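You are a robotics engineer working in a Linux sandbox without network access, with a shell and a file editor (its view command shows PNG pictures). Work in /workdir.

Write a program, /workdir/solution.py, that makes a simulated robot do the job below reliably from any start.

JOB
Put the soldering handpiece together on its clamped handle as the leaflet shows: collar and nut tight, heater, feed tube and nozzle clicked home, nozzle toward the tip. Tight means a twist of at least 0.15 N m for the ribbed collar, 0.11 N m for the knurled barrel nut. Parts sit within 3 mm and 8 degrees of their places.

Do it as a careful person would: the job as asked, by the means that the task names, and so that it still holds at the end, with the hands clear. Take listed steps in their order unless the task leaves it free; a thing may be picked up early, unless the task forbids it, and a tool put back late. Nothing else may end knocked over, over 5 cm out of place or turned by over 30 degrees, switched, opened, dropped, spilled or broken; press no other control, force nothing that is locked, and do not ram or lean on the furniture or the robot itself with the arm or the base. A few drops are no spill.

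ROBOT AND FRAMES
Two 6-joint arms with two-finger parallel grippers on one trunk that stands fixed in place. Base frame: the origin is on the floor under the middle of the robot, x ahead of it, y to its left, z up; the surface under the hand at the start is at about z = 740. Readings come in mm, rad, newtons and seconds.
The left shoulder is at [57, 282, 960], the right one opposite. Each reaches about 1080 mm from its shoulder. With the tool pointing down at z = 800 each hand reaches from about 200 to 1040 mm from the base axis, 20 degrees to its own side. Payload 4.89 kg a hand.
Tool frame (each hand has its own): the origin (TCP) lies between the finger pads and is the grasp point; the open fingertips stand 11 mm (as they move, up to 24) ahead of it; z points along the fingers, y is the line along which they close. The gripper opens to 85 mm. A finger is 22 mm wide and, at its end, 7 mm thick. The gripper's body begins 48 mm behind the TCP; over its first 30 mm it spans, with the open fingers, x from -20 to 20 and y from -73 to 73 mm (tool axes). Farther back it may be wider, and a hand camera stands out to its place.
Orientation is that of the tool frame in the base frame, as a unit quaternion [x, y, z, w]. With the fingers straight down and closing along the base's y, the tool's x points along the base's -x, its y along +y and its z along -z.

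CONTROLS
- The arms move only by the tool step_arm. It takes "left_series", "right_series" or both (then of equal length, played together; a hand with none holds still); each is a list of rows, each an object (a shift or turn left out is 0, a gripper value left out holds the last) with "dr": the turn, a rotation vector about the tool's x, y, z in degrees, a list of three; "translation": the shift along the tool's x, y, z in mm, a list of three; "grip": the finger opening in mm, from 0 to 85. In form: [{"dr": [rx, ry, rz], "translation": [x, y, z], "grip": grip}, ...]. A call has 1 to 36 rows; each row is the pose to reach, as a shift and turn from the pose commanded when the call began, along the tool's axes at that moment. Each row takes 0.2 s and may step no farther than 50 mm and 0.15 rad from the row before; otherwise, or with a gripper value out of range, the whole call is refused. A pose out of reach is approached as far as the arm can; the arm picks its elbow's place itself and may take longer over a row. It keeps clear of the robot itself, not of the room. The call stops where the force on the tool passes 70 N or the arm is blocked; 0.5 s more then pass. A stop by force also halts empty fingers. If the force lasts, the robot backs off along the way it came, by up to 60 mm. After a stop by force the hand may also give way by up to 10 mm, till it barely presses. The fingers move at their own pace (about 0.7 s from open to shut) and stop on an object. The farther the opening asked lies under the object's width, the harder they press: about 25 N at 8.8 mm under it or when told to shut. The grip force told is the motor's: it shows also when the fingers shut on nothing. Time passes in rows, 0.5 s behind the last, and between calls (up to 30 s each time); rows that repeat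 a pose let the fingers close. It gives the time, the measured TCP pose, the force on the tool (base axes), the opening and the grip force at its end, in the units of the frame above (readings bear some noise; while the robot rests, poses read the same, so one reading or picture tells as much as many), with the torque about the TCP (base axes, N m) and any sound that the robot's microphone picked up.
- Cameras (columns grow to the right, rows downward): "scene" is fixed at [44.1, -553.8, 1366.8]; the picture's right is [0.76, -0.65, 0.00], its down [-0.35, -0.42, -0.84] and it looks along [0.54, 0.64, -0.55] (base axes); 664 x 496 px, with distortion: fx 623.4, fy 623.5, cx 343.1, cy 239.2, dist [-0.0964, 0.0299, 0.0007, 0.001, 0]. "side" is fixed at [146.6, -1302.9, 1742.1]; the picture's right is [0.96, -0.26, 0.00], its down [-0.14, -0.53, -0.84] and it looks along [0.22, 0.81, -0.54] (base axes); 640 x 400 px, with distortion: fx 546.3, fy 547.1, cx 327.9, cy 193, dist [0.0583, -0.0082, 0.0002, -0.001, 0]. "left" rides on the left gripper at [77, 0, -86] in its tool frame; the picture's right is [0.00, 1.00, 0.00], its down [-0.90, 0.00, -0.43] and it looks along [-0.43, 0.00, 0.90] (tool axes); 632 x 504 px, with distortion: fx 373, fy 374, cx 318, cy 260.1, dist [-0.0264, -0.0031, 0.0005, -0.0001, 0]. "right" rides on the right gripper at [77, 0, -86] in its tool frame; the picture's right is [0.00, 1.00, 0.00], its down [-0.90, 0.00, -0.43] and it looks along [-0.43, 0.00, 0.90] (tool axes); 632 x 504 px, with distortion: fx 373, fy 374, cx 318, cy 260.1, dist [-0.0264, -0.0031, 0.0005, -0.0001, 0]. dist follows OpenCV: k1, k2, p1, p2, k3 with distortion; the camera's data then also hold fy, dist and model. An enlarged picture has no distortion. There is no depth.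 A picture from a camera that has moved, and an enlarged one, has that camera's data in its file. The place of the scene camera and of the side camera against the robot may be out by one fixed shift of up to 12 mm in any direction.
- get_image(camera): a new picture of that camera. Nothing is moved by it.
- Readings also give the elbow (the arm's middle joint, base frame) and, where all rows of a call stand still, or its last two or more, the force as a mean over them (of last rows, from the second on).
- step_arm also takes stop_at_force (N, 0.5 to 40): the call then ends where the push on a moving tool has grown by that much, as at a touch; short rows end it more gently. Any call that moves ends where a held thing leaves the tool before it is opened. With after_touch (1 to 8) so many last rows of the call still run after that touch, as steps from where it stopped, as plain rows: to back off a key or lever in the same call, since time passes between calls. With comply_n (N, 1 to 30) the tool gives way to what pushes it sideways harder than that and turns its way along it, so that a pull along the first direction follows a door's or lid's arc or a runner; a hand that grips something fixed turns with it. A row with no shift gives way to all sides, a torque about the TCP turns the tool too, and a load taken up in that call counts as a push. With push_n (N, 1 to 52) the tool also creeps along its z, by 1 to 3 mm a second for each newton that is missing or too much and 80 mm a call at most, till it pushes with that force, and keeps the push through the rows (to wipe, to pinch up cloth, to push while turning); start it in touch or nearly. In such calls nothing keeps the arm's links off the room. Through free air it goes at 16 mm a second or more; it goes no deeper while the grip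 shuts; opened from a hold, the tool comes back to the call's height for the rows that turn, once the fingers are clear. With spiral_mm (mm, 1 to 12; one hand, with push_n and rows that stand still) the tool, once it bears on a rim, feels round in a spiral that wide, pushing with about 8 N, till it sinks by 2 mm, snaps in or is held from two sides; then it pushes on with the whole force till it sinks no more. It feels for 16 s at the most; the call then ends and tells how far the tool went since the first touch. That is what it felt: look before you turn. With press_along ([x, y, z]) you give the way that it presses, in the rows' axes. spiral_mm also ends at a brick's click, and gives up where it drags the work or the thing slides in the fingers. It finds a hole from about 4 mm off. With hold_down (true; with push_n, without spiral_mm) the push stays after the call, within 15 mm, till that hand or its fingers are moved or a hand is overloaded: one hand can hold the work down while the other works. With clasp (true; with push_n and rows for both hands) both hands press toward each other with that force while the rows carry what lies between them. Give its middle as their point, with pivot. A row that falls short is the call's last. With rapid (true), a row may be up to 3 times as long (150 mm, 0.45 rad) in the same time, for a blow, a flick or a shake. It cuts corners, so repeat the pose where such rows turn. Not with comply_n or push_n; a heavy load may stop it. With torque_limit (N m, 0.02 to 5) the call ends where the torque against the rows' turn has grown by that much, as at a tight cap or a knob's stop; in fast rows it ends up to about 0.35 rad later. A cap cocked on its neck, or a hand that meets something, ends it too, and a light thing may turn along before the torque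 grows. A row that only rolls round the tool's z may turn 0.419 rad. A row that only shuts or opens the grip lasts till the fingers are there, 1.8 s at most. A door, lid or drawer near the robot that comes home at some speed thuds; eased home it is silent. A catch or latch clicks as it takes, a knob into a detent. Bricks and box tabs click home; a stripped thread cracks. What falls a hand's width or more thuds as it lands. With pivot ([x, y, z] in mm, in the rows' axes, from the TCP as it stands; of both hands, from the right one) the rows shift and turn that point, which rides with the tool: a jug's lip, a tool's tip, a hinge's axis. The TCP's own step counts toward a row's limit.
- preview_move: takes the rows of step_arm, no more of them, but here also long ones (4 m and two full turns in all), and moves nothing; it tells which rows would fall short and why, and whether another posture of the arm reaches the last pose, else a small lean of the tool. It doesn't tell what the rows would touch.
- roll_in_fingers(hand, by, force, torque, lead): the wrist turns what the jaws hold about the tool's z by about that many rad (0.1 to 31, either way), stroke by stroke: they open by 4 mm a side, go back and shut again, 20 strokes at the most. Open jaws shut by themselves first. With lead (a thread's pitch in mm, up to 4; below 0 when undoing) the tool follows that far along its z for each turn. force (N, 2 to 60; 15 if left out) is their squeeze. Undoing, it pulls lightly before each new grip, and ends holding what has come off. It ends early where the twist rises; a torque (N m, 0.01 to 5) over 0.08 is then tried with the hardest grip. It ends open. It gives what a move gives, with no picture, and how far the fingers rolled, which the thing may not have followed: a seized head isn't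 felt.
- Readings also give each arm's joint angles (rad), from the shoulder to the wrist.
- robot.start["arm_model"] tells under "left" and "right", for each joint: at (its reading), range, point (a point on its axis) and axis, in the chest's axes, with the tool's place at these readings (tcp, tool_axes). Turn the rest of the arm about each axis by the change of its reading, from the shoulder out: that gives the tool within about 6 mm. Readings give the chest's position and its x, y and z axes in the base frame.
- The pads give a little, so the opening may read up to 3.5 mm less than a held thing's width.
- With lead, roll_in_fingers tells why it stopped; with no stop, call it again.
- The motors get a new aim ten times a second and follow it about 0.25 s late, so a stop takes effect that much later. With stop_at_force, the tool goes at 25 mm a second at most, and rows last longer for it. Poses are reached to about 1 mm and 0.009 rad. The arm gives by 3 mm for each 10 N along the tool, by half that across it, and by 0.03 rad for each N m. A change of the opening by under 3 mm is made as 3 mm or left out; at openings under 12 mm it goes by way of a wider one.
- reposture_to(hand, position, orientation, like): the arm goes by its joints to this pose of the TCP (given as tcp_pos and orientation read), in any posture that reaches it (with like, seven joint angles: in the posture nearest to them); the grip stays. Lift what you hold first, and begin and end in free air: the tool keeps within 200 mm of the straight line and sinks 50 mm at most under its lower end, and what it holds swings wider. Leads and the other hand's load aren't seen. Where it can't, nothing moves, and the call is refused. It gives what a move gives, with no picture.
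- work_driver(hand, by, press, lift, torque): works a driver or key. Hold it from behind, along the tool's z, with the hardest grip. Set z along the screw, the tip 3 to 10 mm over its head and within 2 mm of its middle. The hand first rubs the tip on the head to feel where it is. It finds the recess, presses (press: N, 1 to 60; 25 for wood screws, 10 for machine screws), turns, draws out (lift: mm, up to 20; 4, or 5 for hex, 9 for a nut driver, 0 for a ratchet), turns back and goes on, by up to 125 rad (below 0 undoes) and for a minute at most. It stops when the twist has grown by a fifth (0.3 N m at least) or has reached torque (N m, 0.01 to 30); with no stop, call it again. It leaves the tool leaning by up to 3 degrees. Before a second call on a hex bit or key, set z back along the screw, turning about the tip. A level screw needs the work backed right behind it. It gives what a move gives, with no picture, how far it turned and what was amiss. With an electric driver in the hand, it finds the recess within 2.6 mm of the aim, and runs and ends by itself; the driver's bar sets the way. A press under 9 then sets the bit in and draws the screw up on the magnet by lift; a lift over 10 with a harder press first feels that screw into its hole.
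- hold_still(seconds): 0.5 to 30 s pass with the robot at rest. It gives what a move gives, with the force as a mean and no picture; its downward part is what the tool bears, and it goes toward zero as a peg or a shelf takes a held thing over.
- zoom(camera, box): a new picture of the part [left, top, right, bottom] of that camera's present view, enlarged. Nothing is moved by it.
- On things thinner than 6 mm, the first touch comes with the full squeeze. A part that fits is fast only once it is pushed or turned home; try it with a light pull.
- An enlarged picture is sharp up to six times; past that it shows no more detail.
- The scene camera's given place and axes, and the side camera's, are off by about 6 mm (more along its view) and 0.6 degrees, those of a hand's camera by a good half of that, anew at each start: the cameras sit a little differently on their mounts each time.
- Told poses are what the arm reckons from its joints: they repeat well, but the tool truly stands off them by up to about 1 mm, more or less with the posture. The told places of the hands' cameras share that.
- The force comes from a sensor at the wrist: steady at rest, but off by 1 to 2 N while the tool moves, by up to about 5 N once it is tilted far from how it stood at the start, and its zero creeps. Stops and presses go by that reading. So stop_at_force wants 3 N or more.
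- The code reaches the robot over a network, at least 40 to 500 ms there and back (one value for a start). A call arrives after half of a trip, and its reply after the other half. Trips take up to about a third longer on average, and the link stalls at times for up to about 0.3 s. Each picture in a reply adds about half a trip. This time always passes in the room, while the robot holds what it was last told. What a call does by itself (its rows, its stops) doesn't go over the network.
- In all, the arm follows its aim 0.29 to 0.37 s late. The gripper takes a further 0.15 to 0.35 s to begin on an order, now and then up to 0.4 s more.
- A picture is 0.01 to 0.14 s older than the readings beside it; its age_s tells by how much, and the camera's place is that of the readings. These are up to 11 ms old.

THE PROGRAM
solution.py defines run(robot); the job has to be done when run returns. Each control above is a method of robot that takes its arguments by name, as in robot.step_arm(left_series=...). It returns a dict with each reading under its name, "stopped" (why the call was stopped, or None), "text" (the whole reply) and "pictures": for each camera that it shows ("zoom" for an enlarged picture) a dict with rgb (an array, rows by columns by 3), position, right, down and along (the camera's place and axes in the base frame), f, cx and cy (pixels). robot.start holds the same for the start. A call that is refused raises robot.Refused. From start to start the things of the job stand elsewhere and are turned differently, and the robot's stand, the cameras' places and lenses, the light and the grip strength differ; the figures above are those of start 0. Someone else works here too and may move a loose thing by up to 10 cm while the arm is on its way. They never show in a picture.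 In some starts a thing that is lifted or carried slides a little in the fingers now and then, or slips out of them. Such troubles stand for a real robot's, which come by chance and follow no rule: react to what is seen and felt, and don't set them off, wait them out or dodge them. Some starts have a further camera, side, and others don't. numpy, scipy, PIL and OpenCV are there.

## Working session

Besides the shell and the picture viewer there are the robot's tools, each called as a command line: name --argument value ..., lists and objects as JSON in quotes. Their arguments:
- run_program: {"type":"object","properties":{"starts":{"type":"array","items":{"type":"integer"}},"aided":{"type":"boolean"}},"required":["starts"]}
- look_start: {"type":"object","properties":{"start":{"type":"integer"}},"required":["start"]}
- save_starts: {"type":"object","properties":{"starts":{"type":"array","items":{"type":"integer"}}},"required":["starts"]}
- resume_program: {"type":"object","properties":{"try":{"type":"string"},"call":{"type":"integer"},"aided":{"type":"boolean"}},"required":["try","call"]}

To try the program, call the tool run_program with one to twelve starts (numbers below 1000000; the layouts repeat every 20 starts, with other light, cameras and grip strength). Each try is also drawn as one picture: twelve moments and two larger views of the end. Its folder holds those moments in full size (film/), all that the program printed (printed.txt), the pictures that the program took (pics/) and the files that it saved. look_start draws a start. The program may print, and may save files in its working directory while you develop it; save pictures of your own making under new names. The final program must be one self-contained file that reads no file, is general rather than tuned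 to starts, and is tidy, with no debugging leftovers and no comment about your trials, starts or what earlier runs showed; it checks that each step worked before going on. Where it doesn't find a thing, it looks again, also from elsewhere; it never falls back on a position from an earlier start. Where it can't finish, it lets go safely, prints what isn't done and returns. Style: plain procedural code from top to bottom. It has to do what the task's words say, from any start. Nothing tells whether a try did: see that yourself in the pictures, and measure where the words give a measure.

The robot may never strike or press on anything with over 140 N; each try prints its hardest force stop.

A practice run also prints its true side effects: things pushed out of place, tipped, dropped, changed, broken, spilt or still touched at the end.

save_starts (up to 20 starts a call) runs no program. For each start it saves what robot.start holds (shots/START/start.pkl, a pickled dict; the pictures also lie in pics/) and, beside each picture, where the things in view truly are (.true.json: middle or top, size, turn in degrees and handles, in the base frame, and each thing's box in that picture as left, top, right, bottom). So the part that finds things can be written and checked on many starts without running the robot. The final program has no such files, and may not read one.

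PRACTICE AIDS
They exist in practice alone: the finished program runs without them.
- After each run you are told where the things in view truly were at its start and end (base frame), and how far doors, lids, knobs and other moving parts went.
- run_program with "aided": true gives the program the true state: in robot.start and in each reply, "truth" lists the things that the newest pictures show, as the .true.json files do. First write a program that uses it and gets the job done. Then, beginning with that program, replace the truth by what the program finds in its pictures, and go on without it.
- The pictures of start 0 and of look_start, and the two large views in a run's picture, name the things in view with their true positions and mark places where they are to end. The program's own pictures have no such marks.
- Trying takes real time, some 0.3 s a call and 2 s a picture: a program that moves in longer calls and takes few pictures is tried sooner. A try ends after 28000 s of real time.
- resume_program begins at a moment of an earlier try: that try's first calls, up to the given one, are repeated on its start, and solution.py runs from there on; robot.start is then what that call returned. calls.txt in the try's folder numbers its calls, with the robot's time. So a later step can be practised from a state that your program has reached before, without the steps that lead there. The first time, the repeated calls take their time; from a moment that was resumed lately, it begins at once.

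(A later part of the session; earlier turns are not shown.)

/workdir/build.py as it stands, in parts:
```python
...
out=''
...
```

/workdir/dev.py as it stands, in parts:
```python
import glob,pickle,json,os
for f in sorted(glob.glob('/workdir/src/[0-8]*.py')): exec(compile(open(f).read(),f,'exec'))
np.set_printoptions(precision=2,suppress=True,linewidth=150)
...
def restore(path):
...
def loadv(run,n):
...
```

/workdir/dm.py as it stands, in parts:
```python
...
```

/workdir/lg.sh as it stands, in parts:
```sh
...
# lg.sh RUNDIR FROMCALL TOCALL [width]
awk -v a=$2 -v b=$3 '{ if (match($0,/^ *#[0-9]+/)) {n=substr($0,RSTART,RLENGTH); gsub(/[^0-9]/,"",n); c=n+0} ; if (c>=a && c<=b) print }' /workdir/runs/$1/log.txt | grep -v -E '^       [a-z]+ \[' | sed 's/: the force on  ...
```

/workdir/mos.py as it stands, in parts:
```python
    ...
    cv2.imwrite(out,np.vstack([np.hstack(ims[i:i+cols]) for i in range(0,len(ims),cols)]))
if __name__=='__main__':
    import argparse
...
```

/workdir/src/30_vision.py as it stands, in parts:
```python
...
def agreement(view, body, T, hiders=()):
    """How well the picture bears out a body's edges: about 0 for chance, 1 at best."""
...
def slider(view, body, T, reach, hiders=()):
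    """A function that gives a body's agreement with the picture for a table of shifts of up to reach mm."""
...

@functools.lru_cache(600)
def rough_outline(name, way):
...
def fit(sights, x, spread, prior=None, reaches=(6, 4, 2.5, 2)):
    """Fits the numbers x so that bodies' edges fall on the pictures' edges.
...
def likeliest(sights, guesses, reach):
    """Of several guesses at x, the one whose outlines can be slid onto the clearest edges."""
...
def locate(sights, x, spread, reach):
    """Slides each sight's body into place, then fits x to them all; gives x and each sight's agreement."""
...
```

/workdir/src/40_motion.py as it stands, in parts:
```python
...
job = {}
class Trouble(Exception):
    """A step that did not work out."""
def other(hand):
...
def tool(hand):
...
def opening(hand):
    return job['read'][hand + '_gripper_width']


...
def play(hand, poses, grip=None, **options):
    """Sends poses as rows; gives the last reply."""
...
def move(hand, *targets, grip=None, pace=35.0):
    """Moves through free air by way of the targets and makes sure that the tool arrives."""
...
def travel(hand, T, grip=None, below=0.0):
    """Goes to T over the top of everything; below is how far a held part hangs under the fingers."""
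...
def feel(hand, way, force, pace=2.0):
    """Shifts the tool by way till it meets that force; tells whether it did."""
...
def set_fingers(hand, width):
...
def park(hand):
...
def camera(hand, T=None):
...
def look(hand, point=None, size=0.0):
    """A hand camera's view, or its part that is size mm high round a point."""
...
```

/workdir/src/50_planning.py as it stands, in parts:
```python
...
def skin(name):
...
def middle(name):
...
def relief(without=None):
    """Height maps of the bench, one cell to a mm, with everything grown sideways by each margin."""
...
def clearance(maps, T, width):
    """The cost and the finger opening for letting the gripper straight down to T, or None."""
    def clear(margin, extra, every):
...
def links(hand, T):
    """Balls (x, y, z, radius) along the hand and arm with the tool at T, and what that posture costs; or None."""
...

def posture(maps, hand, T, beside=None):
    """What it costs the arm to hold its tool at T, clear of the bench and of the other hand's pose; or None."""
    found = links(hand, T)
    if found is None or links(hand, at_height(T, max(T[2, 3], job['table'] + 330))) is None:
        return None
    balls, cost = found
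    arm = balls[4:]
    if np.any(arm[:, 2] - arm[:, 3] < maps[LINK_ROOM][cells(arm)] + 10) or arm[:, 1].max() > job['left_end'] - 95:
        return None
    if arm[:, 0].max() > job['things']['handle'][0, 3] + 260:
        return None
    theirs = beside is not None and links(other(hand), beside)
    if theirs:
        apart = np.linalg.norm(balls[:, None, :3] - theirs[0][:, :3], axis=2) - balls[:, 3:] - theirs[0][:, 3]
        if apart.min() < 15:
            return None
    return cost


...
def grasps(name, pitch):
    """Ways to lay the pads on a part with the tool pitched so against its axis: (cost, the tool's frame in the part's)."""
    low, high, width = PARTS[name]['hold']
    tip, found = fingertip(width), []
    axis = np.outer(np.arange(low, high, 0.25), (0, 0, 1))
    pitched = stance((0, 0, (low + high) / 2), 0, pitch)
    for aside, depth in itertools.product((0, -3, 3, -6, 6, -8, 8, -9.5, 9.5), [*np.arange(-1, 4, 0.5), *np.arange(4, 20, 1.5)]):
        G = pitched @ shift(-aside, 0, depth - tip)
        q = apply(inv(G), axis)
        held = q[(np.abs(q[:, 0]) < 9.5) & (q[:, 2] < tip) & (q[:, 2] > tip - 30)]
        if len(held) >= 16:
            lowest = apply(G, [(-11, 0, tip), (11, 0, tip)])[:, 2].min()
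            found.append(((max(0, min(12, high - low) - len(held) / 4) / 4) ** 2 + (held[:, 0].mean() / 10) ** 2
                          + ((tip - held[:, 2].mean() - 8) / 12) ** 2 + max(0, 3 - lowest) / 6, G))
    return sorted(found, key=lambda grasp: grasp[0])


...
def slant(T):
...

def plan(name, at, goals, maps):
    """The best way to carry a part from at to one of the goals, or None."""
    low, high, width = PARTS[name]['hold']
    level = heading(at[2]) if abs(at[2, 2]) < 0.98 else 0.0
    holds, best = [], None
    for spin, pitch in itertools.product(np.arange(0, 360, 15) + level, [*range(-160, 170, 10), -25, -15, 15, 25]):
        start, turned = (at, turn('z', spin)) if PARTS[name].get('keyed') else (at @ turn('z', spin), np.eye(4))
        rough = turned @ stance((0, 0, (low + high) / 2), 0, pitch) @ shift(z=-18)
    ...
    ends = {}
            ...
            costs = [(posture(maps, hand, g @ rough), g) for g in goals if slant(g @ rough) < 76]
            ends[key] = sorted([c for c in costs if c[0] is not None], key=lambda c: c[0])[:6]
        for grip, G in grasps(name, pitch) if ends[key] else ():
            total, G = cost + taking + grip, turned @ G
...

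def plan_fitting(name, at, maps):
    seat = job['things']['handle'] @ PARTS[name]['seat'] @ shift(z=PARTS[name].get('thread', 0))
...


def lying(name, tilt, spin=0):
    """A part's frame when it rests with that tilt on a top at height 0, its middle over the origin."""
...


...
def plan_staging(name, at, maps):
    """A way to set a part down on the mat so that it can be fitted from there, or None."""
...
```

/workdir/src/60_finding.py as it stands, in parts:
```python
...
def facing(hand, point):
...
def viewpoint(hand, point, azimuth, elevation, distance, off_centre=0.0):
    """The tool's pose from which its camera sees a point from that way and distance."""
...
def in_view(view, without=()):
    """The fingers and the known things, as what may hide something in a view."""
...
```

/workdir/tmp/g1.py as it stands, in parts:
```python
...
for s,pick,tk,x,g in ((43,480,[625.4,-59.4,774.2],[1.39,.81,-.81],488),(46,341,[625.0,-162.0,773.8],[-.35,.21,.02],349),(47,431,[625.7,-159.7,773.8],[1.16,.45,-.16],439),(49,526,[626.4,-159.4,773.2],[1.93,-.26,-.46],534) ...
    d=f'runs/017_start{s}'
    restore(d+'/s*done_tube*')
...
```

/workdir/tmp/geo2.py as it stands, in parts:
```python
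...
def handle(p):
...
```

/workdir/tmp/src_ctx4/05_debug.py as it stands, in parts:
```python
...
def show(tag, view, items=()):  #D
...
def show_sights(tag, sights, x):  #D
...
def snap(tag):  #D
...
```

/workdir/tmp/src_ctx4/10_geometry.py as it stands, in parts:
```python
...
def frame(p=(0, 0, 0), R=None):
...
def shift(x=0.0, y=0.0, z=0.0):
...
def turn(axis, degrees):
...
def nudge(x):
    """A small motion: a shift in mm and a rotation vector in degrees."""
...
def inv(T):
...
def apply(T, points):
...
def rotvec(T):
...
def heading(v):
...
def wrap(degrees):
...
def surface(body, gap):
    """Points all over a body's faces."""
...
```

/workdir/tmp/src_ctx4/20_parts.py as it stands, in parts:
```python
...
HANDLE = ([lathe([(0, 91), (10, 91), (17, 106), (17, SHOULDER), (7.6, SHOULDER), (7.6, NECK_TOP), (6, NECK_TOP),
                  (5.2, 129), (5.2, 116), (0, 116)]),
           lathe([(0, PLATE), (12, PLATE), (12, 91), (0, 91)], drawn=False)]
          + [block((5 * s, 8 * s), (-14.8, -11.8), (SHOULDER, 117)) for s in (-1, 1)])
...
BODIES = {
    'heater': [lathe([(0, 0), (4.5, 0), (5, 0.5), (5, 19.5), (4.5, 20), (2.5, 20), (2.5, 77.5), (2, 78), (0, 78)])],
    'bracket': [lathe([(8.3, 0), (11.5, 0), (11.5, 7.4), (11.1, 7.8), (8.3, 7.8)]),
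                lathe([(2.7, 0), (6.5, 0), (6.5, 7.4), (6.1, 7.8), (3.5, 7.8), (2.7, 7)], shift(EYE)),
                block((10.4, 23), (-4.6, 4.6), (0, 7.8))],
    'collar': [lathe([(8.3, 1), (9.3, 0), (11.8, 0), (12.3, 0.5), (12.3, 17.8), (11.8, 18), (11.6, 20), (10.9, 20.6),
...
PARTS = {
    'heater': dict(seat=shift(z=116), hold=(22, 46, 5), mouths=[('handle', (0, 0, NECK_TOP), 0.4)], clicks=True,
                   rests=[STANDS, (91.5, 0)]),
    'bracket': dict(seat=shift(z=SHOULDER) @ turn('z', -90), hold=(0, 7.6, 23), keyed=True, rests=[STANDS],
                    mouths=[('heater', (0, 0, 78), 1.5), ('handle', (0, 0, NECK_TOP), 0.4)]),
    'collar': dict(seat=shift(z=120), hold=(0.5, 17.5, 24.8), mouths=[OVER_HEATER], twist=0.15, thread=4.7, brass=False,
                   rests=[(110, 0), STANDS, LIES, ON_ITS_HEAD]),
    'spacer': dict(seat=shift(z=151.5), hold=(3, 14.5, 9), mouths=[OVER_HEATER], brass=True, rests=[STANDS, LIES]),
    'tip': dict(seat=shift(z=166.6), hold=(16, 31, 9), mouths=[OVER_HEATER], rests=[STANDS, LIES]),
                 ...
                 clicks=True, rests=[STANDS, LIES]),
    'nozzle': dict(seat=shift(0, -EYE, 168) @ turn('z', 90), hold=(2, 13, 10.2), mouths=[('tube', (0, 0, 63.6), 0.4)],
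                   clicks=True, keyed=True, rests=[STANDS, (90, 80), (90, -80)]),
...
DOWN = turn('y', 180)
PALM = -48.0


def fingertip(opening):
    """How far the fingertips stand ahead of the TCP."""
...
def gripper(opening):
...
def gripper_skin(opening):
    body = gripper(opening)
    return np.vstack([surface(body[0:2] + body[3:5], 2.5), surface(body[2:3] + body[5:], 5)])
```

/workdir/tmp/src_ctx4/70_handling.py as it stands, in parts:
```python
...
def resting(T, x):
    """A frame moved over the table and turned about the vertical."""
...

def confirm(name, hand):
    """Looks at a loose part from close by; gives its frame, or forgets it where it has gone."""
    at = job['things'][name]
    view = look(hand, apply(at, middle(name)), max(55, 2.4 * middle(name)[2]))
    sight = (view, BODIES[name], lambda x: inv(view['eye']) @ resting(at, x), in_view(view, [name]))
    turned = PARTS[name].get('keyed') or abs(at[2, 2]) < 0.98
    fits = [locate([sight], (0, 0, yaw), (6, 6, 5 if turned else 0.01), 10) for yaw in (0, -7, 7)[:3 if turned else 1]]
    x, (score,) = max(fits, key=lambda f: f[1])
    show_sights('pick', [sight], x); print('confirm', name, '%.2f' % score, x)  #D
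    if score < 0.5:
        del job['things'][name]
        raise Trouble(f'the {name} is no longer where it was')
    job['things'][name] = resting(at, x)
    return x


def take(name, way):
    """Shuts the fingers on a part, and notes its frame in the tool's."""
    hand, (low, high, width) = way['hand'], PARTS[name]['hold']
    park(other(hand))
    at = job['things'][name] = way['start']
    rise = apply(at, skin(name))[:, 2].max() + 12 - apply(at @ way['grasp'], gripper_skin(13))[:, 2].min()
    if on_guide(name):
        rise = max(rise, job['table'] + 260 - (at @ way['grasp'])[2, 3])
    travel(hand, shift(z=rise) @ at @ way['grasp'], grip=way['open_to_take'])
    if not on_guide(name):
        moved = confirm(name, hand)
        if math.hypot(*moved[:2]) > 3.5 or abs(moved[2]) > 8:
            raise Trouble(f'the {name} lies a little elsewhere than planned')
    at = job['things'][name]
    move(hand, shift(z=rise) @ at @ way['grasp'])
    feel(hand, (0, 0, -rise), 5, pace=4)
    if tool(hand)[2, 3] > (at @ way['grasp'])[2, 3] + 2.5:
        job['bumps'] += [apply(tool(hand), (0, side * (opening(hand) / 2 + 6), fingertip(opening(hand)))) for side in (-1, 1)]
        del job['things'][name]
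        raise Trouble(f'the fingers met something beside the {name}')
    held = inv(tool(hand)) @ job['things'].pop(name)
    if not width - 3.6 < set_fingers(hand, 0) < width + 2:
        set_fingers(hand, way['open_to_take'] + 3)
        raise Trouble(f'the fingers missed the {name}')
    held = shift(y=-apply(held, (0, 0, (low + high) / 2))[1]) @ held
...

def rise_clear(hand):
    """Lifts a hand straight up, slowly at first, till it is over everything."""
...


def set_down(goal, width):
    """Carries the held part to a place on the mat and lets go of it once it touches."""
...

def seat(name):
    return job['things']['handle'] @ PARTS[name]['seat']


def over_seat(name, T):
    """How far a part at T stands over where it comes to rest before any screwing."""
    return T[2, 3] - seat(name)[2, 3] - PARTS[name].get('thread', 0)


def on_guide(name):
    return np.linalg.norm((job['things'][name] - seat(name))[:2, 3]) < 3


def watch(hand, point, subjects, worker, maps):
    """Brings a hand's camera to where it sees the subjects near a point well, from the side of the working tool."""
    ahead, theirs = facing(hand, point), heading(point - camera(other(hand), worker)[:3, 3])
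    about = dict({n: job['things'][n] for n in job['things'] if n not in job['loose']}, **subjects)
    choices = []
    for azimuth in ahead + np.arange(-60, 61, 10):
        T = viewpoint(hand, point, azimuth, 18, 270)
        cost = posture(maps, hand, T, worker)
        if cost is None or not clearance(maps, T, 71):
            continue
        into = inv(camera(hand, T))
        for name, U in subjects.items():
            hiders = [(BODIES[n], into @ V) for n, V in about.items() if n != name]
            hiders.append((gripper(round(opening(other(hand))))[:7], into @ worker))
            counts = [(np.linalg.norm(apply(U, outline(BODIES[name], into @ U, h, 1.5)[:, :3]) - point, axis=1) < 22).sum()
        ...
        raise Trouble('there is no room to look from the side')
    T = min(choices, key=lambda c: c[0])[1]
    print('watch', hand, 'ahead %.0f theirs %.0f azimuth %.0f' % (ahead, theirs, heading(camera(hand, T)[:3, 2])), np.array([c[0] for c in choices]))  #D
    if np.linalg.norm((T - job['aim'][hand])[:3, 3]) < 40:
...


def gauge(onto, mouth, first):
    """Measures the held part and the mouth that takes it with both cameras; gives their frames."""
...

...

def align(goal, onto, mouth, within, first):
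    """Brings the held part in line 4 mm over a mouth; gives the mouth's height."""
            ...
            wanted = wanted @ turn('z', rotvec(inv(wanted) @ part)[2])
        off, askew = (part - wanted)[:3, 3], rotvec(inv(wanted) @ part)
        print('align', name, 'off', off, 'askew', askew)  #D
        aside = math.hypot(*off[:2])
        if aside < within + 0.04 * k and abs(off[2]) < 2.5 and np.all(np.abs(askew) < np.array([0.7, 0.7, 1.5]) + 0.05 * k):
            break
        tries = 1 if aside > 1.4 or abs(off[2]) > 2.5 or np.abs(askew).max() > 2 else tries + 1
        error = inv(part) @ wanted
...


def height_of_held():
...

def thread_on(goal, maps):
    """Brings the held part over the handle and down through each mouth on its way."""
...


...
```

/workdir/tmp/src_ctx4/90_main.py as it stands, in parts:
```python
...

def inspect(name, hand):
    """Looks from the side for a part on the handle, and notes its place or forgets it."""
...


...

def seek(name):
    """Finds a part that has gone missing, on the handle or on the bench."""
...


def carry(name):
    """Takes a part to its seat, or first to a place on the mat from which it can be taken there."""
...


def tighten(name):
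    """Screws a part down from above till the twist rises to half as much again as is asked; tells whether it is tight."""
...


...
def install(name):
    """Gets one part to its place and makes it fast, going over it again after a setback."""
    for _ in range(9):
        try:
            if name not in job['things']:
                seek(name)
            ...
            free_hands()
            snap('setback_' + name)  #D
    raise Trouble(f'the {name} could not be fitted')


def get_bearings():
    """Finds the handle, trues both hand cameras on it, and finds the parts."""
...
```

```bash
cd /workdir && cat > tmp/e1.py <<'E'
from tmp.ed import *
sub('30_vision.py','lru_cache(600)','lru_cache(2000)')
sub('20_parts.py',"hold=(3, 14.5, 9)","hold=(6, 14.5, 9)")
sub('20_parts.py',"hold=(2, 13, 10.2)","hold=(6, 13, 10.2)")
sub('20_parts.py',"PALM = -48.0\n","PALM = -48.0\n# The gripper goes the last stretch to a grasp, and the first from it, along its fingers.\nSTANDOFF = 25.0\n")
sub('20_parts.py',"""    body = gripper(opening)
    return np.vstack([surface(body[0:2] + body[3:5], 2.5), surface(body[2:3] + body[5:], 5)])
""","""    body = gripper(opening)
    points = np.vstack([surface(body[0:2] + body[3:5], 2.5), surface(body[2:3] + body[5:], 5)])
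    return np.vstack([points, points[::3] - (0, 0, STANDOFF)])
""")
P='50_planning.py'
cut(P,"def posture","    found = links(hand, T)",'''def posture(maps, hand, T, beside=()):
    """What it costs the arm to hold its tool at T, clear of the bench and of the other hand's poses; or None."""
''')
sub(P,"""    theirs = beside is not None and links(other(hand), beside)
    if theirs:
        apart = np.linalg.norm(balls[:, None, :3] - theirs[0][:, :3], axis=2) - balls[:, 3:] - theirs[0][:, 3]
        if apart.min() < 15:
            return None
""","""    for theirs, _ in filter(None, (links(other(hand), U) for U in beside)):
        if (np.linalg.norm(balls[:, None, :3] - theirs[:, :3], axis=2) - balls[:, 3:] - theirs[:, 3]).min() < 18:
            return None
""")
sub(P,"+ max(0, 3 - lowest) / 6, G))","+ max(0, min(6, low + 3) - lowest) / 5, G))")
sub(P,'''def plan(name, at, goals, maps):''','''def in_shadow(hand, goal, T):
    """Whether the handpiece stands between a part beside it and the camera of the tool at T."""
    axis, eye = ((U - goal)[:2, 3] for U in (job['things']['handle'], camera(hand, T)))
    return 10 < np.linalg.norm(axis) < 40 and abs(wrap(heading(eye) - heading(axis))) < 13


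def plan(name, at, goals, maps):''')
sub(P,"""            ends[key] = sorted([c for c in costs if c[0] is not None], key=lambda c: c[0])[:6]
""","""            ends[key] = sorted([(c + 1.5 * in_shadow(hand, g, g @ rough), g) for c, g in costs if c is not None],
                               key=lambda c: c[0])[:6]
""")
cut(P,"def plan_fitting","def lying",'''def seat(name):
    return job['things']['handle'] @ PARTS[name]['seat']


def over_seat(name, T):
    """How far a part at T stands over where it comes to rest before any screwing."""
    return T[2, 3] - seat(name)[2, 3] - PARTS[name].get('thread', 0)


def on_guide(name, T):
    return np.linalg.norm((T - seat(name))[:2, 3]) < 3 and over_seat(name, T) > -10


def plan_fitting(name, at, maps):
    """A way to take a part to its seat, or to a little over it where it slides home by itself; or None."""
    spins = [0] if PARTS[name].get('keyed') else range(0, 360, 15)
    for lift in (0,) if PARTS[name].get('keyed') or PARTS[name].get('clicks') else (0, 8, 16):
        goal = shift(z=PARTS[name].get('thread', 0) + lift) @ seat(name)
        way = plan(name, at, [goal @ turn('z', spin) for spin in spins], maps)
        if way:
            return way
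    return None


''')
H='70_handling.py'
cut(H,"def confirm","def rise_clear",'''def confirm(name, hand):
    """Looks at a loose part from close by and notes where it is, or forgets it where it has gone."""
    at = job['things'][name]
    view = look(hand, apply(at, middle(name)), max(60, 2.6 * middle(name)[2]))
    sight = (view, BODIES[name], lambda x: inv(view['eye']) @ resting(at, x), in_view(view, [name]))
    turned = PARTS[name].get('keyed') or abs(at[2, 2]) < 0.98
    x = likeliest([sight], [(0, 0, yaw) for yaw in (range(-21, 22, 2) if turned else [0])], 12)
    x, (score,) = locate([sight], x, (6, 6, 2 if turned else 0.01), 12)
    show_sights('pick', [sight], x); print('confirm', name, '%.2f' % score, x)  #D
    if score < 0.5:
        del job['things'][name]
        raise Trouble(f'the {name} is no longer where it was')
    job['things'][name] = resting(at, x)


def take(name, way, maps):
    """Shuts the fingers on a part, and notes its frame in the tool's."""
    hand, grasp, (low, high, width) = way['hand'], way['grasp'], PARTS[name]['hold']
    park(other(hand))
    at = job['things'][name] = way['start']
    ready = grasp @ shift(z=-STANDOFF)
    top = job['table'] + 225 if on_guide(name, at) else apply(at, skin(name))[:, 2].max()
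    rise = max(0, top + 12 - apply(at @ ready, gripper_skin(13))[:, 2].min())
    travel(hand, shift(z=rise) @ at @ ready, grip=way['open_to_take'])
    if not on_guide(name, at):
        confirm(name, hand)
        at = job['things'][name]
    room = clearance(maps, at @ grasp, width)
    if not room:
        raise Trouble(f'the {name} lies a little elsewhere than planned')
    move(hand, shift(z=rise + 3) @ at @ ready, grip=room[1])
    if not feel(hand, (0, 0, -rise - 3), 5, pace=4):
        feel(hand, STANDOFF * job['aim'][hand][:3, 2], 5, pace=4)
    if tool(hand)[2, 3] > (at @ grasp)[2, 3] + 2.5:
        job['bumps'] += [apply(tool(hand), (0, side * (opening(hand) / 2 + 6), fingertip(opening(hand)))) for side in (-1, 1)]
        del job['things'][name]
        raise Trouble(f'the fingers met something beside the {name}')
    held = inv(tool(hand)) @ job['things'].pop(name)
    if not width - 3.6 < set_fingers(hand, 0) < width + 2:
        set_fingers(hand, room[1] + 3)
        raise Trouble(f'the fingers missed the {name}')
    # The pads centre the part between them and square it up.
    centre, axis = apply(held, (0, 0, (low + high) / 2)), held[:3, 2]
    squared = Rotation.from_rotvec(np.cross(axis, axis * (1, 0, 1))).as_matrix()
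    job.update(held=(name, hand, frame(centre * (1, 0, 1), squared) @ frame(-centre) @ held), origin=at)


def release(width):
    """Opens the fingers that hold a part and takes them clear."""
    hand, job['held'] = job['held'][1], None
    set_fingers(hand, width)
    move(hand, job['aim'][hand] @ shift(z=-STANDOFF), pace=7)
    rise_clear(hand)


''')
cut(H,"def seat(name)","def watch",'')
cut(H,"def watch","    about = ",'''def watch(hand, point, subjects, workers, maps, rank=0):
    """Brings a hand's camera to where it sees the subjects near a point well, clear of the other hand's poses."""
    ahead, theirs = facing(hand, point), heading(point - camera(other(hand), workers[0])[:3, 3])
''')
sub(H,"""        T = viewpoint(hand, point, azimuth, 18, 270)
        cost = posture(maps, hand, T, worker)
""","""        T = viewpoint(hand, point, azimuth, 12, 270)
        cost = posture(maps, hand, T, workers)
""")
sub(H,"into @ worker))","into @ workers[0]))")
sub(H,"    T = min(choices, key=lambda c: c[0])[1]\n","    T = sorted(choices, key=lambda c: c[0])[rank % len(choices)][1]\n")
cut(H,"def gauge","def align",'''def seek_in_fingers(sights, x, part, wide):
    """Searches how the held part has slid, spun and swivelled between the pads; gives its frame."""
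    name, hand, _ = job['held']
    axes, ticks = tool(hand)[:3, :3], np.arange(-10, 10.1, 0.5)
    shifts = np.stack(np.meshgrid(ticks, ticks[16:-16], ticks), -1).reshape(9, -1, 3) @ axes.T

    def tried(guess, cost):
        scores = [slider(view, body, place(x), 12, hiders)(shifts @ view['eye'][:3, :3])
                  for view, body, place, hiders in sights(guess)[::2]]
        total = np.maximum(scores, 0.35).sum(0) - 0.025 * np.linalg.norm(shifts, axis=2) - cost
        return total.max(), frame(shifts.reshape(-1, 3)[total.argmax()]) @ guess

    spins = range(-24, 25, 2) if wide and PARTS[name].get('keyed') else [0]
    for last in (False, True):
        part = max((tried(part @ turn('z', a), 0.003 * abs(a)) for a in spins), key=lambda t: t[0])[1]
        if wide and not last:
            pads = frame(apply(part, (0, 0, np.mean(PARTS[name]['hold'][:2]))), axes)
            part = max((tried(pads @ turn('y', a) @ inv(pads) @ part, 0.06 * (a != 0) + 0.004 * abs(a))
                        for a in range(-30, 31, 2)), key=lambda t: t[0])[1]
    return part


def gauge(onto, mouth, first):
    """Measures the held part and the mouth that takes it with both cameras; gives their frames."""
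    name, hand, held = job['held']
    guide = job['things'][onto] @ frame(mouth)
    spot = (guide + tool(hand) @ held)[:3, 3] / 2 + (0, 0, 3)
    views = [look(h, spot, 75 if first else 56) for h in (hand, other(hand))]
    own, around = views[0], [(in_view(view), in_view(view, [onto])) for view in views]
    pickle.dump((onto, mouth, first, job['held'], job['things'], job['read'][hand + '_gripper_width']), open('g%03d.pkl' % own['n'], 'wb'))  #D

    def sights(part):
        """In x: the part's and the mouth's motions, and how far the side camera is out."""
        found = []
        for share, (view, (everything, others)) in enumerate(zip(views, around)):
            into = inv(view['eye'])
            fingers = [(own['fingers'], into @ own['tool'])] * share
            found += [(view, BODIES[name], lambda x, into=into, share=share:
                       into @ frame(share * x[12:]) @ part @ nudge(x[:6]), fingers + everything),
                      (view, BODIES[onto], lambda x, into=into, share=share:
                       into @ frame(share * x[12:]) @ guide @ nudge(x[6:12]) @ inv(frame(mouth)),
                       fingers + [(BODIES[name], into @ part)] + others)]
        return found

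    spin = [1 if PARTS.get(n, {}).get('keyed') else 0.01 for n in (name, onto)]
    spread = (0.3, 0.3, 0.3, 0.3, 0.3, spin[0], 1.5, 1.5, 0.6, 0.4, 0.4, spin[1], 1.5, 1.5, 1.5)
    part = own['tool'] @ held
    start, _ = locate(sights(part)[1::2], np.zeros(15), spread, 5)
    for wide in (False, True)[first:]:
        part = seek_in_fingers(sights, start, part, wide)
        x = fit(sights(part), start, spread, prior=np.zeros(15), reaches=(4, 2.5, 2))
        scores = [agreement(view, body, place(x), hiders) for view, body, place, hiders in sights(part)]
        D = inv(own['tool']) @ part @ nudge(x[:6]); print('gauge', name, 'wide' if wide else '', np.array(scores), 'slid', (D - held)[:3, 3], rotvec(D @ inv(held)), x[6:9], x[12:])  #D
        if scores[0] > 0.55 and scores[2] > 0.3:
            break
    show_sights('gauge', sights(part), x)  #D
    if scores[0] < 0.42 or max(scores[1], scores[3]) < 0.45:
        raise Trouble(f'the {name} and its place are not seen clearly')
    job['held'] = (name, hand, inv(own['tool']) @ part @ nudge(x[:6]))
    return part @ nudge(x[:6]), guide @ nudge(x[6:12])


''')
cut(H,"def thread_on",None,'''def thread_on(goal, maps, rank):
    """Brings the held part over the handle and down through each mouth on its way."""
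    name, hand, held = job['held']
    for k, (onto, mouth, within) in enumerate(PARTS[name]['mouths']):
        spot = apply(job['things'][onto], mouth)
        over = frame(spot + (0, 0, 4), goal[:3, :3])
        if k == 0:
            travel(hand, shift(z=14) @ over @ inv(held), below=45)
        elif feel(hand, (0, 0, over[2, 3] - height_of_held()), 4, pace=4):
            raise Trouble(f'the {name} caught on its way down')
        poses = [T @ inv(job['held'][2]) for T in (over, shift(z=14) @ over, goal)]
        watch(other(hand), spot, {name: over, onto: job['things'][onto]}, poses, maps, rank)
        for force in (7, 9, 11, None):
            if force is None:
                raise Trouble(f'the {name} does not enter')
            rim = align(goal, onto, mouth, within, first=k == 0 and force == 7)
            hover = job['aim'][hand]
            touched = feel(hand, (0, 0, rim - 10 - height_of_held()), force, pace=1)
            print('enter', name, touched, 'depth %.1f' % (rim - height_of_held()))  #D
            if not touched or height_of_held() < goal[2, 3] + 4:
                break
            move(hand, hover, pace=5)


def lower(goal):
    """Lets the held part down its guide to the goal, turning it to and fro where it catches."""
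    name, hand, held = job['held']
    beyond = 4 if over_seat(name, goal) < 4 else 0
    for twist in (0, 3, -6):
        if twist:
            move(hand, shift(z=1.5) @ job['aim'][hand] @ held @ turn('z', twist) @ inv(held))
        if job['read'][hand + '_contact_force'][2] < 5 or twist:
            feel(hand, (0, 0, goal[2, 3] - height_of_held() - beyond), 6 if twist else 4, pace=2)
        print('sunk', name, '%.1f' % (height_of_held() - goal[2, 3]))  #D
        if height_of_held() - goal[2, 3] < (4.5 if PARTS[name].get('clicks') else 2.5):
            return
    if height_of_held() - goal[2, 3] > 4:
        raise Trouble(f'the {name} caught on its way down')


def click_home():
    """Presses the held part till its click is heard, or till it withstands a light pull."""
    name, hand, held = job['held']
    for force in (25, 33):
        if name not in job['clicked']:
            feel(hand, (0, 0, -max(0, over_seat(name, tool(hand) @ held)) - force / 2.7), force, pace=0.5)
            print('pressed', name, '%.1f' % over_seat(name, tool(hand) @ held), job['clicked'])  #D
        play(hand, [shift(z=0.3 * max(0, job['read'][hand + '_contact_force'][2])) @ job['aim'][hand]] * 2)
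        if name not in job['clicked'] and over_seat(name, tool(hand) @ held) < 1 and feel(hand, (0, 0, 4), 3, pace=0.4):
            feel(hand, (0, 0, -8), 15, pace=0.5)
            job['clicked'].add(name)
        elif name in job['clicked']:
            return


def examine(name, hand, expected):
    """Looks at a part on the handle; gives its agreement, and its frame there, measured against the handle."""
    H, keyed = job['things']['handle'], PARTS[name].get('keyed')
    top = apply(expected, 2 * middle(name))
    view = look(hand, (top + apply(H, (0, 0, 100))) / 2, max(70, top[2] - H[2, 3] - 75))
    into, hiders = inv(view['eye']), in_view(view, [name, 'handle'])
    base = (view, HANDLE, lambda x: into @ frame(x) @ H, hiders + [(BODIES[name], into @ expected)])
    x, _ = locate([base], np.zeros(3), (1.5, 1.5, 1.5), 4)
    trued = into @ frame(x)
    sight = (view, BODIES[name], lambda y: trued @ expected @ nudge(y), in_view(dict(view, eye=inv(trued)), [name]))
    y = likeliest([sight], [(0, 0, 0, 0, 0, spin) for spin in (range(-12, 13, 3) if keyed else [0])], 8)
    y, (score,) = locate([sight], y, (0.4, 0.4, 6, 1, 1, 3 if keyed else 0.01), 8)
    show('exam', view, [(HANDLE, base[2](x), base[3]), (BODIES[name], sight[2](y), sight[3])]); print('examine', name, '%.2f' % score, x, y, 'over %.1f' % over_seat(name, expected @ nudge(y)))  #D
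    return score, expected @ nudge(y)
''')
M='90_main.py'
cut(M,"def inspect","def seek",'''def inspect(name, hand, spin=0):
    """Looks from the side for a part at its seat, then higher up its guide, and notes its place or forgets it."""
    expected = shift(z=PARTS[name].get('thread', 0) / 2) @ seat(name) @ turn('z', spin)
    job['things'].pop(name, None)
    for rank, lift in ((0, 0), (2, 0), (2, 15), (2, 30)):
        if lift == 0:
            watch(hand, apply(expected, middle(name)), {name: expected}, [job['aim'][other(hand)]], relief(), rank)
        score, T = examine(name, hand, shift(z=lift) @ expected)
        if score > 0.5 and on_guide(name, T):
            job['things'][name] = T
            return


def askew(name, T):
    """How far a part at T is turned from the way that it has to point."""
    return rotvec(inv(seat(name)) @ T)[2] if PARTS[name].get('keyed') else 0.0


def sits(name):
    """Whether a part was last seen at its place, and has clicked where it has to."""
    T = job['things'].get(name)
    return (T is not None and on_guide(name, T) and over_seat(name, T) < 2.4 and abs(askew(name, T)) < 5.5
            and (name in job['clicked'] or not PARTS[name].get('clicks')))


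''')
cut(M,"def carry","def tighten",'''def fit_held(goal, maps):
    """Brings the held part down its guide to the goal, trying again with other views of it."""
    for rank in (0, 2, 4):
        try:
            thread_on(goal, maps, rank)
            return lower(goal)
        except Trouble as trouble:
            if not job['held'] or rank == 4:
                raise
            print(f'Setback: {trouble}.')
            rise_clear(job['held'][1])
            park(other(job['held'][1]))


def carry(name):
    """Takes a part to its seat, or first to a place from which it can be taken there."""
    at, maps = job['things'][name], relief(name)
    way = plan_fitting(name, at, maps) or plan_staging(name, at, maps)
    job['bumps'] = []
    if not way:
        del job['things'][name]
        raise Trouble(f'there is no room to take the {name}')
    hand, goal = way['hand'], way['goal']
    print('way', name, 'fit' if on_guide(name, goal) else 'stage', way['hand'], '%.1f' % way['cost'], 'slant %.0f %.0f' % (slant(way['start'] @ way['grasp']), slant(way['goal'] @ way['grasp'])), inv(way['grasp'])[:3, 3], way['open_to_take'], way['open_to_leave'], 'over %.0f spin %.0f' % (over_seat(name, goal), askew(name, goal)))  #D
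    take(name, way, maps)
    if not on_guide(name, at):
        move(hand, shift(z=20) @ job['aim'][hand], pace=7)
    elif feel(hand, (0, 0, 80), 8, pace=2):
        # It withstands the pull, so it is fast already.
        feel(hand, (0, 0, -6), 10, pace=1)
        job['clicked'].add(name)
        release(way['open_to_take'])
        return inspect(name, other(hand), askew(name, at))
    if not on_guide(name, goal):
        return set_down(goal, way['open_to_leave'])
    job['clicked'].discard(name)
    fit_held(goal, maps)
    if PARTS[name].get('clicks') and abs(askew(name, goal)) < 1:
        click_home()
    release(way['open_to_leave'])
    inspect(name, other(hand), askew(name, goal))


''')
sub(M,"""    for _ in range(9):
        try:
""","""    idle = 0
    for _ in range(10):
        job['origin'] = None
        try:
""")
sub(M,"""            snap('setback_' + name)  #D
""","""            snap('setback_' + name)  #D
        idle = idle + 1 if job['origin'] is None else 0
        if idle == 4:
            break
""")
sub(H,"        off, askew = (part - wanted)[:3, 3], rotvec(inv(wanted) @ part)\n        print('align', name, 'off', off, 'askew', askew)","        off, tilts = (part - wanted)[:3, 3], rotvec(inv(wanted) @ part)\n        print('align', name, 'off', off, 'tilts', tilts)")
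sub(H,"np.all(np.abs(askew) <","np.all(np.abs(tilts) <")
sub(H,"np.abs(askew).max()","np.abs(tilts).max()")
E
./py tmp/e1.py && python3 build.py && python3 tmp/lint.py
cat > tmp/g3.py <<'E'
"replay first gauges of run 017"
from dev import *
import dev,re,sys,time,io,contextlib
def cases(s):
    d=f'runs/017_start{s}'; L=[l for l in open(d+'/log.txt') if not l.startswith('      ')]
    snapf=None; dirty=False
    picks=sorted(int(f.split('/')[-1][1:4]) for f in glob.glob(d+'/d*pick.jpg')); gs=sorted(int(f.split('/')[-1][1:4]) for f in glob.glob(d+'/d*gauge.jpg'))
    for i,l in enumerate(L):
        if l.startswith('== snap'): w=l.split(); snapf=f'{d}/s{int(w[4]):03d}_{w[2]}.pkl.z'; dirty=False
        if l.startswith('found'): dirty=True
        if l.startswith('way') and ' fit ' in l and not dirty and L[i+2].startswith('   #') and i+4<len(L) and L[i+4].startswith('gauge'):
            name,hand=l.split()[1],l.split()[3]; x=[float(t) for t in re.findall(r'-?\d+\.\d*',L[i+1].split('[')[1])]
            n=int(L[i+2].split()[0][1:]); tk=json.loads(re.search(r'\} (\[.*?\])',L[i+2]).group(1))
            yield d,snapf,name,hand,x,tk,max(p for p in picks if p<n),min(g for g in gs if g>n),L[i+4]
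def replay(d,snapf,name,hand,x,tk,pick,g,old,disturb=None):
    restore(snapf); at=resting(job['things'].pop(name),x); pv=loadv(d,pick)
    low,high,width=PARTS[name]['hold']
    held=inv(frame(tk,pv['tool'][:3,:3]))@at
    centre, axis = apply(held, (0, 0, (low + high) / 2)), held[:3, 2]
    squared = Rotation.from_rotvec(np.cross(axis, axis * (1, 0, 1))).as_matrix()
    held=frame(centre * (1, 0, 1), squared) @ frame(-centre) @ held
    if disturb is not None: held=frame(centre)@nudge(disturb)@frame(-centre)@held
    vs={hand:loadv(d,g),other(hand):loadv(d,g+1)}; vs[hand]['fingers']=gripper(round(width))[:7]
    dev.look=lambda h,*a: vs[h]; dev.tool=lambda h: vs[h]['tool']; job['held']=(name,hand,held); job['read'][hand+'_gripper_width']=width
    onto,mouth,_=PARTS[name]['mouths'][0]
    os.chdir('tmp/out')
    try: return gauge(onto,mouth,True)
    except Trouble as t: print(t)
    finally: os.chdir('/workdir')
os.makedirs('tmp/out',exist_ok=True)
if __name__=='__main__':
  for s in sys.argv[1:]:
    for c in cases(s):
        t=time.process_time(); print(s,c[7],c[8].split(']')[0].split('[')[1],end=' -> '); replay(*c)
E
./py tmp/g3.py 40 43 46 47 2>&1 | cut -c1-190
```

```text
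1614 lines
unused local n in show_sights
unused local ticks in surface
unused local s in contour
unused local q in excerpt
unused local goal in plan_fitting
unused local pivot in plan_staging
unused local flips in plan_staging
unused local labels in patches
unused local stats in patches
unused local y in find_handle
unused local score in guesses
unused local name in watch
unused local U in watch
unused local spot in gauge
unused local H in tighten
unused top: {'run'}
40 88 0.52 0.77 0.43 0.8  -> gauge heater wide [0.42 0.77 0.82 0.8 ] slid [-0.22  0.84 -0.  ] [-0.02 -0.16 -0.  ] [ 0.68 -0.29 -0.05] [-0.79  1.   -0.57]
the heater and its place are not seen clearly
40 126 0.8  0.68 0.81 0.85 -> gauge bracket wide [0.77 0.79 0.8  0.85] slid [ 0.31  0.08 -1.4 ] [-0.84  0.14  0.44] [-0.59  0.32  0.29] [ 0.13  0.04 -0.22]
40 168 0.74 0.74 0.68 0.81 -> gauge collar wide [0.75 0.74 0.66 0.8 ] slid [-0.07 -0.29 -0.27] [ 0.12 -0.1   0.34] [1.03 0.26 0.11] [-0.1   0.54 -0.64]
40 206 0.78 0.93 0.09 0.89 -> gauge spacer wide [0.64 0.95 0.46 0.89] slid [ 0.58  0.59 -2.53] [-0.03  0.01 -0.  ] [-0.88  0.49 -0.15] [ 0.14 -0.46  0.47]
43 88 0.43 0.82 0.27 0.76 -> gauge heater wide [0.66 0.81 0.77 0.8 ] slid [-0.53  0.1  -0.57] [-0.22 -0.05 -0.  ] [-0.36 -0.23 -0.24] [ 1.44  0.98 -0.82]
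43 124 0.25 0.9  0.52 0.94 -> gauge bracket wide [0.81 0.93 0.69 0.94] slid [ 1.46  0.83 -2.15] [-0.01 -0.75 -1.22] [ 0.7  -0.35  0.18] [-2.66  0.38  0.58]
43 152 0.53 0.74 0.39 0.6  -> gauge bracket wide [0.76 0.92 0.81 0.75] slid [ 1.5  0.9 -2.1] [1.86 0.2  2.75] [ 0.26 -0.72  0.27] [-1.11 -0.27  0.38]
43 206 0.77 0.79 0.64 0.83 -> gauge collar wide [0.74 0.76 0.61 0.83] slid [0.02 0.15 1.2 ] [ 0.2  -0.13  0.54] [-0.8   0.03 -0.19] [ 2.62  0.31 -0.62]
43 244 0.76 0.87 0.74 0.8  -> gauge spacer wide [0.73 0.86 0.67 0.8 ] slid [ 0.01  0.36 -0.64] [-0.13 -0.1  -0.  ] [ 0.26 -0.45 -0.04] [ 0.31  0.25 -0.4 ]
43 301 0.84 0.89 0.85 0.84 -> gauge tip wide [0.79 0.89 0.85 0.84] slid [-0.21  0.03 -0.54] [ 0.09 -0.05  0.  ] [-0.46 -0.17 -0.01] [ 0.8   0.03 -0.5 ]
43 325 0.85 0.75 0.85 0.66 -> gauge barrel wide [0.85 0.75 0.86 0.66] slid [-0.11  0.06 -0.23] [-0.22 -0.17 -0.  ] [-0.2  -0.3   0.04] [ 0.67  0.42 -0.05]
43 460 0.78 0.81 0.76 0.8  -> gauge tube wide [0.78 0.8  0.72 0.8 ] slid [ 0.92  0.81 -1.17] [ 0.02  0.21 -0.01] [0.63 0.23 0.64] [-1.4  -0.24  0.06]
43 488 0.2  0.76 0.15 0.76 -> gauge nozzle wide [0.84 0.74 0.33 0.76] slid [-0.44  0.45  0.03] [ 0.04 -0.03 -1.94] [-0.56 -0.35  0.25] [ 0.47 -1.01 -0.02]
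46 88 0.37 0.8  0.3  0.81 -> gauge heater wide [0.53 0.82 0.81 0.81] slid [ 0.07  0.68 -1.64] [ 0.14 -0.1   0.  ] [-0.28  0.91  0.23] [ 0.77 -1.58 -1.01]
46 122 0.78 0.66 0.73 0.89 -> gauge bracket wide [0.78 0.91 0.73 0.88] slid [ 0.45  0.9  -1.34] [-0.61  0.33  1.53] [-0.04  0.83  0.43] [ 1.   -1.57 -1.35]
46 161 0.77 0.89 0.82 0.85 -> gauge collar wide [0.74 0.89 0.82 0.84] slid [-0.46  0.97 -1.62] [-0.09 -0.38  0.25] [ 0.29  1.14 -0.04] [ 0.79 -1.09 -1.1 ]
46 206 0.83 0.78 0.   0.85 -> gauge spacer wide [0.84 0.78 0.   0.85] slid [-0.88  1.02  0.01] [ 0.01 -0.07 -0.  ] [ 0.47  0.96 -0.04] [ 0.25 -1.63 -0.71]
46 229 0.79 0.86 0.74 0.83 -> gauge tip wide [0.74 0.86 0.74 0.83] slid [ 0.28  1.09 -2.07] [-0.09  0.07  0.  ] [0.06 1.09 0.18] [ 0.27 -1.85 -0.67]
46 251 0.9  0.74 0.87 0.74 -> gauge barrel wide [0.83 0.75 0.88 0.74] slid [ 0.49  0.79 -0.61] [ 0.18 -0.21  0.  ] [-0.18  0.64 -0.16] [ 0.88 -1.41 -0.1 ]
46 275 0.81 0.51 0.79 0.68 -> gauge nut wide [0.82 0.57 0.79 0.68] slid [ 0.2  -1.08  0.24] [ 0.12 -0.33  0.  ] [-0.07 -1.32  0.23] [-0.92  1.78  0.54]
46 322 0.76 0.78 0.67 0.75 -> gauge tube wide [0.77 0.76 0.66 0.75] slid [ 0.14 -0.93 -0.59] [-0.07  0.15  0.01] [ 1.18 -0.3   0.2 ] [-0.37  2.94  0.21]
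46 349 0.3  0.74 0.08 0.75 -> gauge nozzle wide [0.81 0.75 0.2  0.77] slid [-0.05 -1.1  -0.1 ] [ 0.03 -0.04 -1.89] [ 0.16 -1.06  0.17] [-0.39  2.63  0.31]
46 376 0.79 0.8  0.1  0.75 -> gauge nozzle wide [0.8  0.79 0.29 0.75] slid [-0.02  0.87 -1.6 ] [0.44 0.03 2.37] [0.29 0.77 0.1 ] [-0.21 -2.09 -0.37]
47 88 0.82 0.76 0.72 0.78 -> gauge heater wide [0.85 0.78 0.72 0.78] slid [ 0.19  0.68 -0.89] [ 0.32 -0.02  0.  ] [-0.58  0.47  0.15] [ 1.54 -0.65 -0.86]
47 138 0.47 0.97 0.38 0.9  -> gauge bracket wide [0.83 0.85 0.59 0.91] slid [ 0.1  -0.03 -0.82] [ -4.3   -1.23 -10.59] [ 0.88 -0.57 -0.17] [-1.66  1.3   0.46]
47 167 0.19 0.95 0.17 0.89 -> gauge bracket wide [0.82 0.93 0.56 0.9 ] slid [-0.42 -0.05 -1.28] [ 0.23 -0.74 -0.65] [ 0.91 -0.56  0.12] [-1.98  1.41  0.45]
47 194 0.82 0.96 0.61 0.89 -> gauge bracket wide [0.81 0.93 0.61 0.89] slid [-0.31 -0.03 -0.75] [ 3.66 -0.51  6.46] [ 0.82 -0.34 -0.02] [-2.42  1.94  0.78]
47 222 0.74 0.78 0.53 0.86 -> gauge collar wide [0.73 0.79 0.54 0.85] slid [-0.95  0.09 -0.43] [ 0.01  0.48 -0.01] [ 0.85 -0.52  0.12] [-1.36  0.84 -0.09]
47 267 0.8  0.81 0.43 0.85 -> gauge spacer wide [0.81 0.81 0.04 0.85] slid [ 0.06  0.51 -0.54] [ 0.1  -0.07 -0.  ] [-0.47  0.76  0.23] [ 0.35 -1.29 -0.33]
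47 312 0.77 0.86 0.79 0.79 -> gauge tip wide [0.78 0.86 0.8  0.79] slid [ 0.91  0.45 -1.56] [ 0.25 -0.06 -0.  ] [-0.69  0.49  0.18] [ 0.95 -1.12 -0.53]
47 336 0.85 0.74 0.75 0.68 -> gauge barrel wide [0.72 0.74 0.74 0.69] slid [ 0.2  0.6 -0.6] [-0.03  0.3   0.  ] [0.01 0.71 0.13] [ 1.53 -0.64 -0.08]
47 367 0.73 0.5  0.71 0.6  -> gauge nut wide [0.76 0.54 0.7  0.61] slid [ 0.74  0.59 -0.84] [ 0.13 -0.3  -0.  ] [0.12 0.99 0.45] [ 0.45 -1.38 -0.42]
47 412 0.78 0.81 0.67 0.78 -> gauge tube wide [0.79 0.81 0.64 0.76] slid [ 0.02 -0.09 -0.62] [ 0.16 -0.05 -0.03] [0.86 0.52 0.45] [-1.23  1.66  0.03]
47 439 0.39 0.78 0.   0.76 -> gauge nozzle wide [0.81 0.78 0.32 0.76] slid [-0.12  0.12 -0.51] [-0.19 -0.07 -0.19] [ 0.72 -0.17  0.26] [-1.41  0.97  0.48]
```

```bash
cd /workdir && ./py tmp/g3.py 40 >/dev/null; mkdir -p runs/tmp; cp tmp/out/d*.jpg runs/tmp/; python3 dm.py runs/tmp '088*' '089*' '206*' '207*' -c 4 -s 0.75
```

```text
4
```

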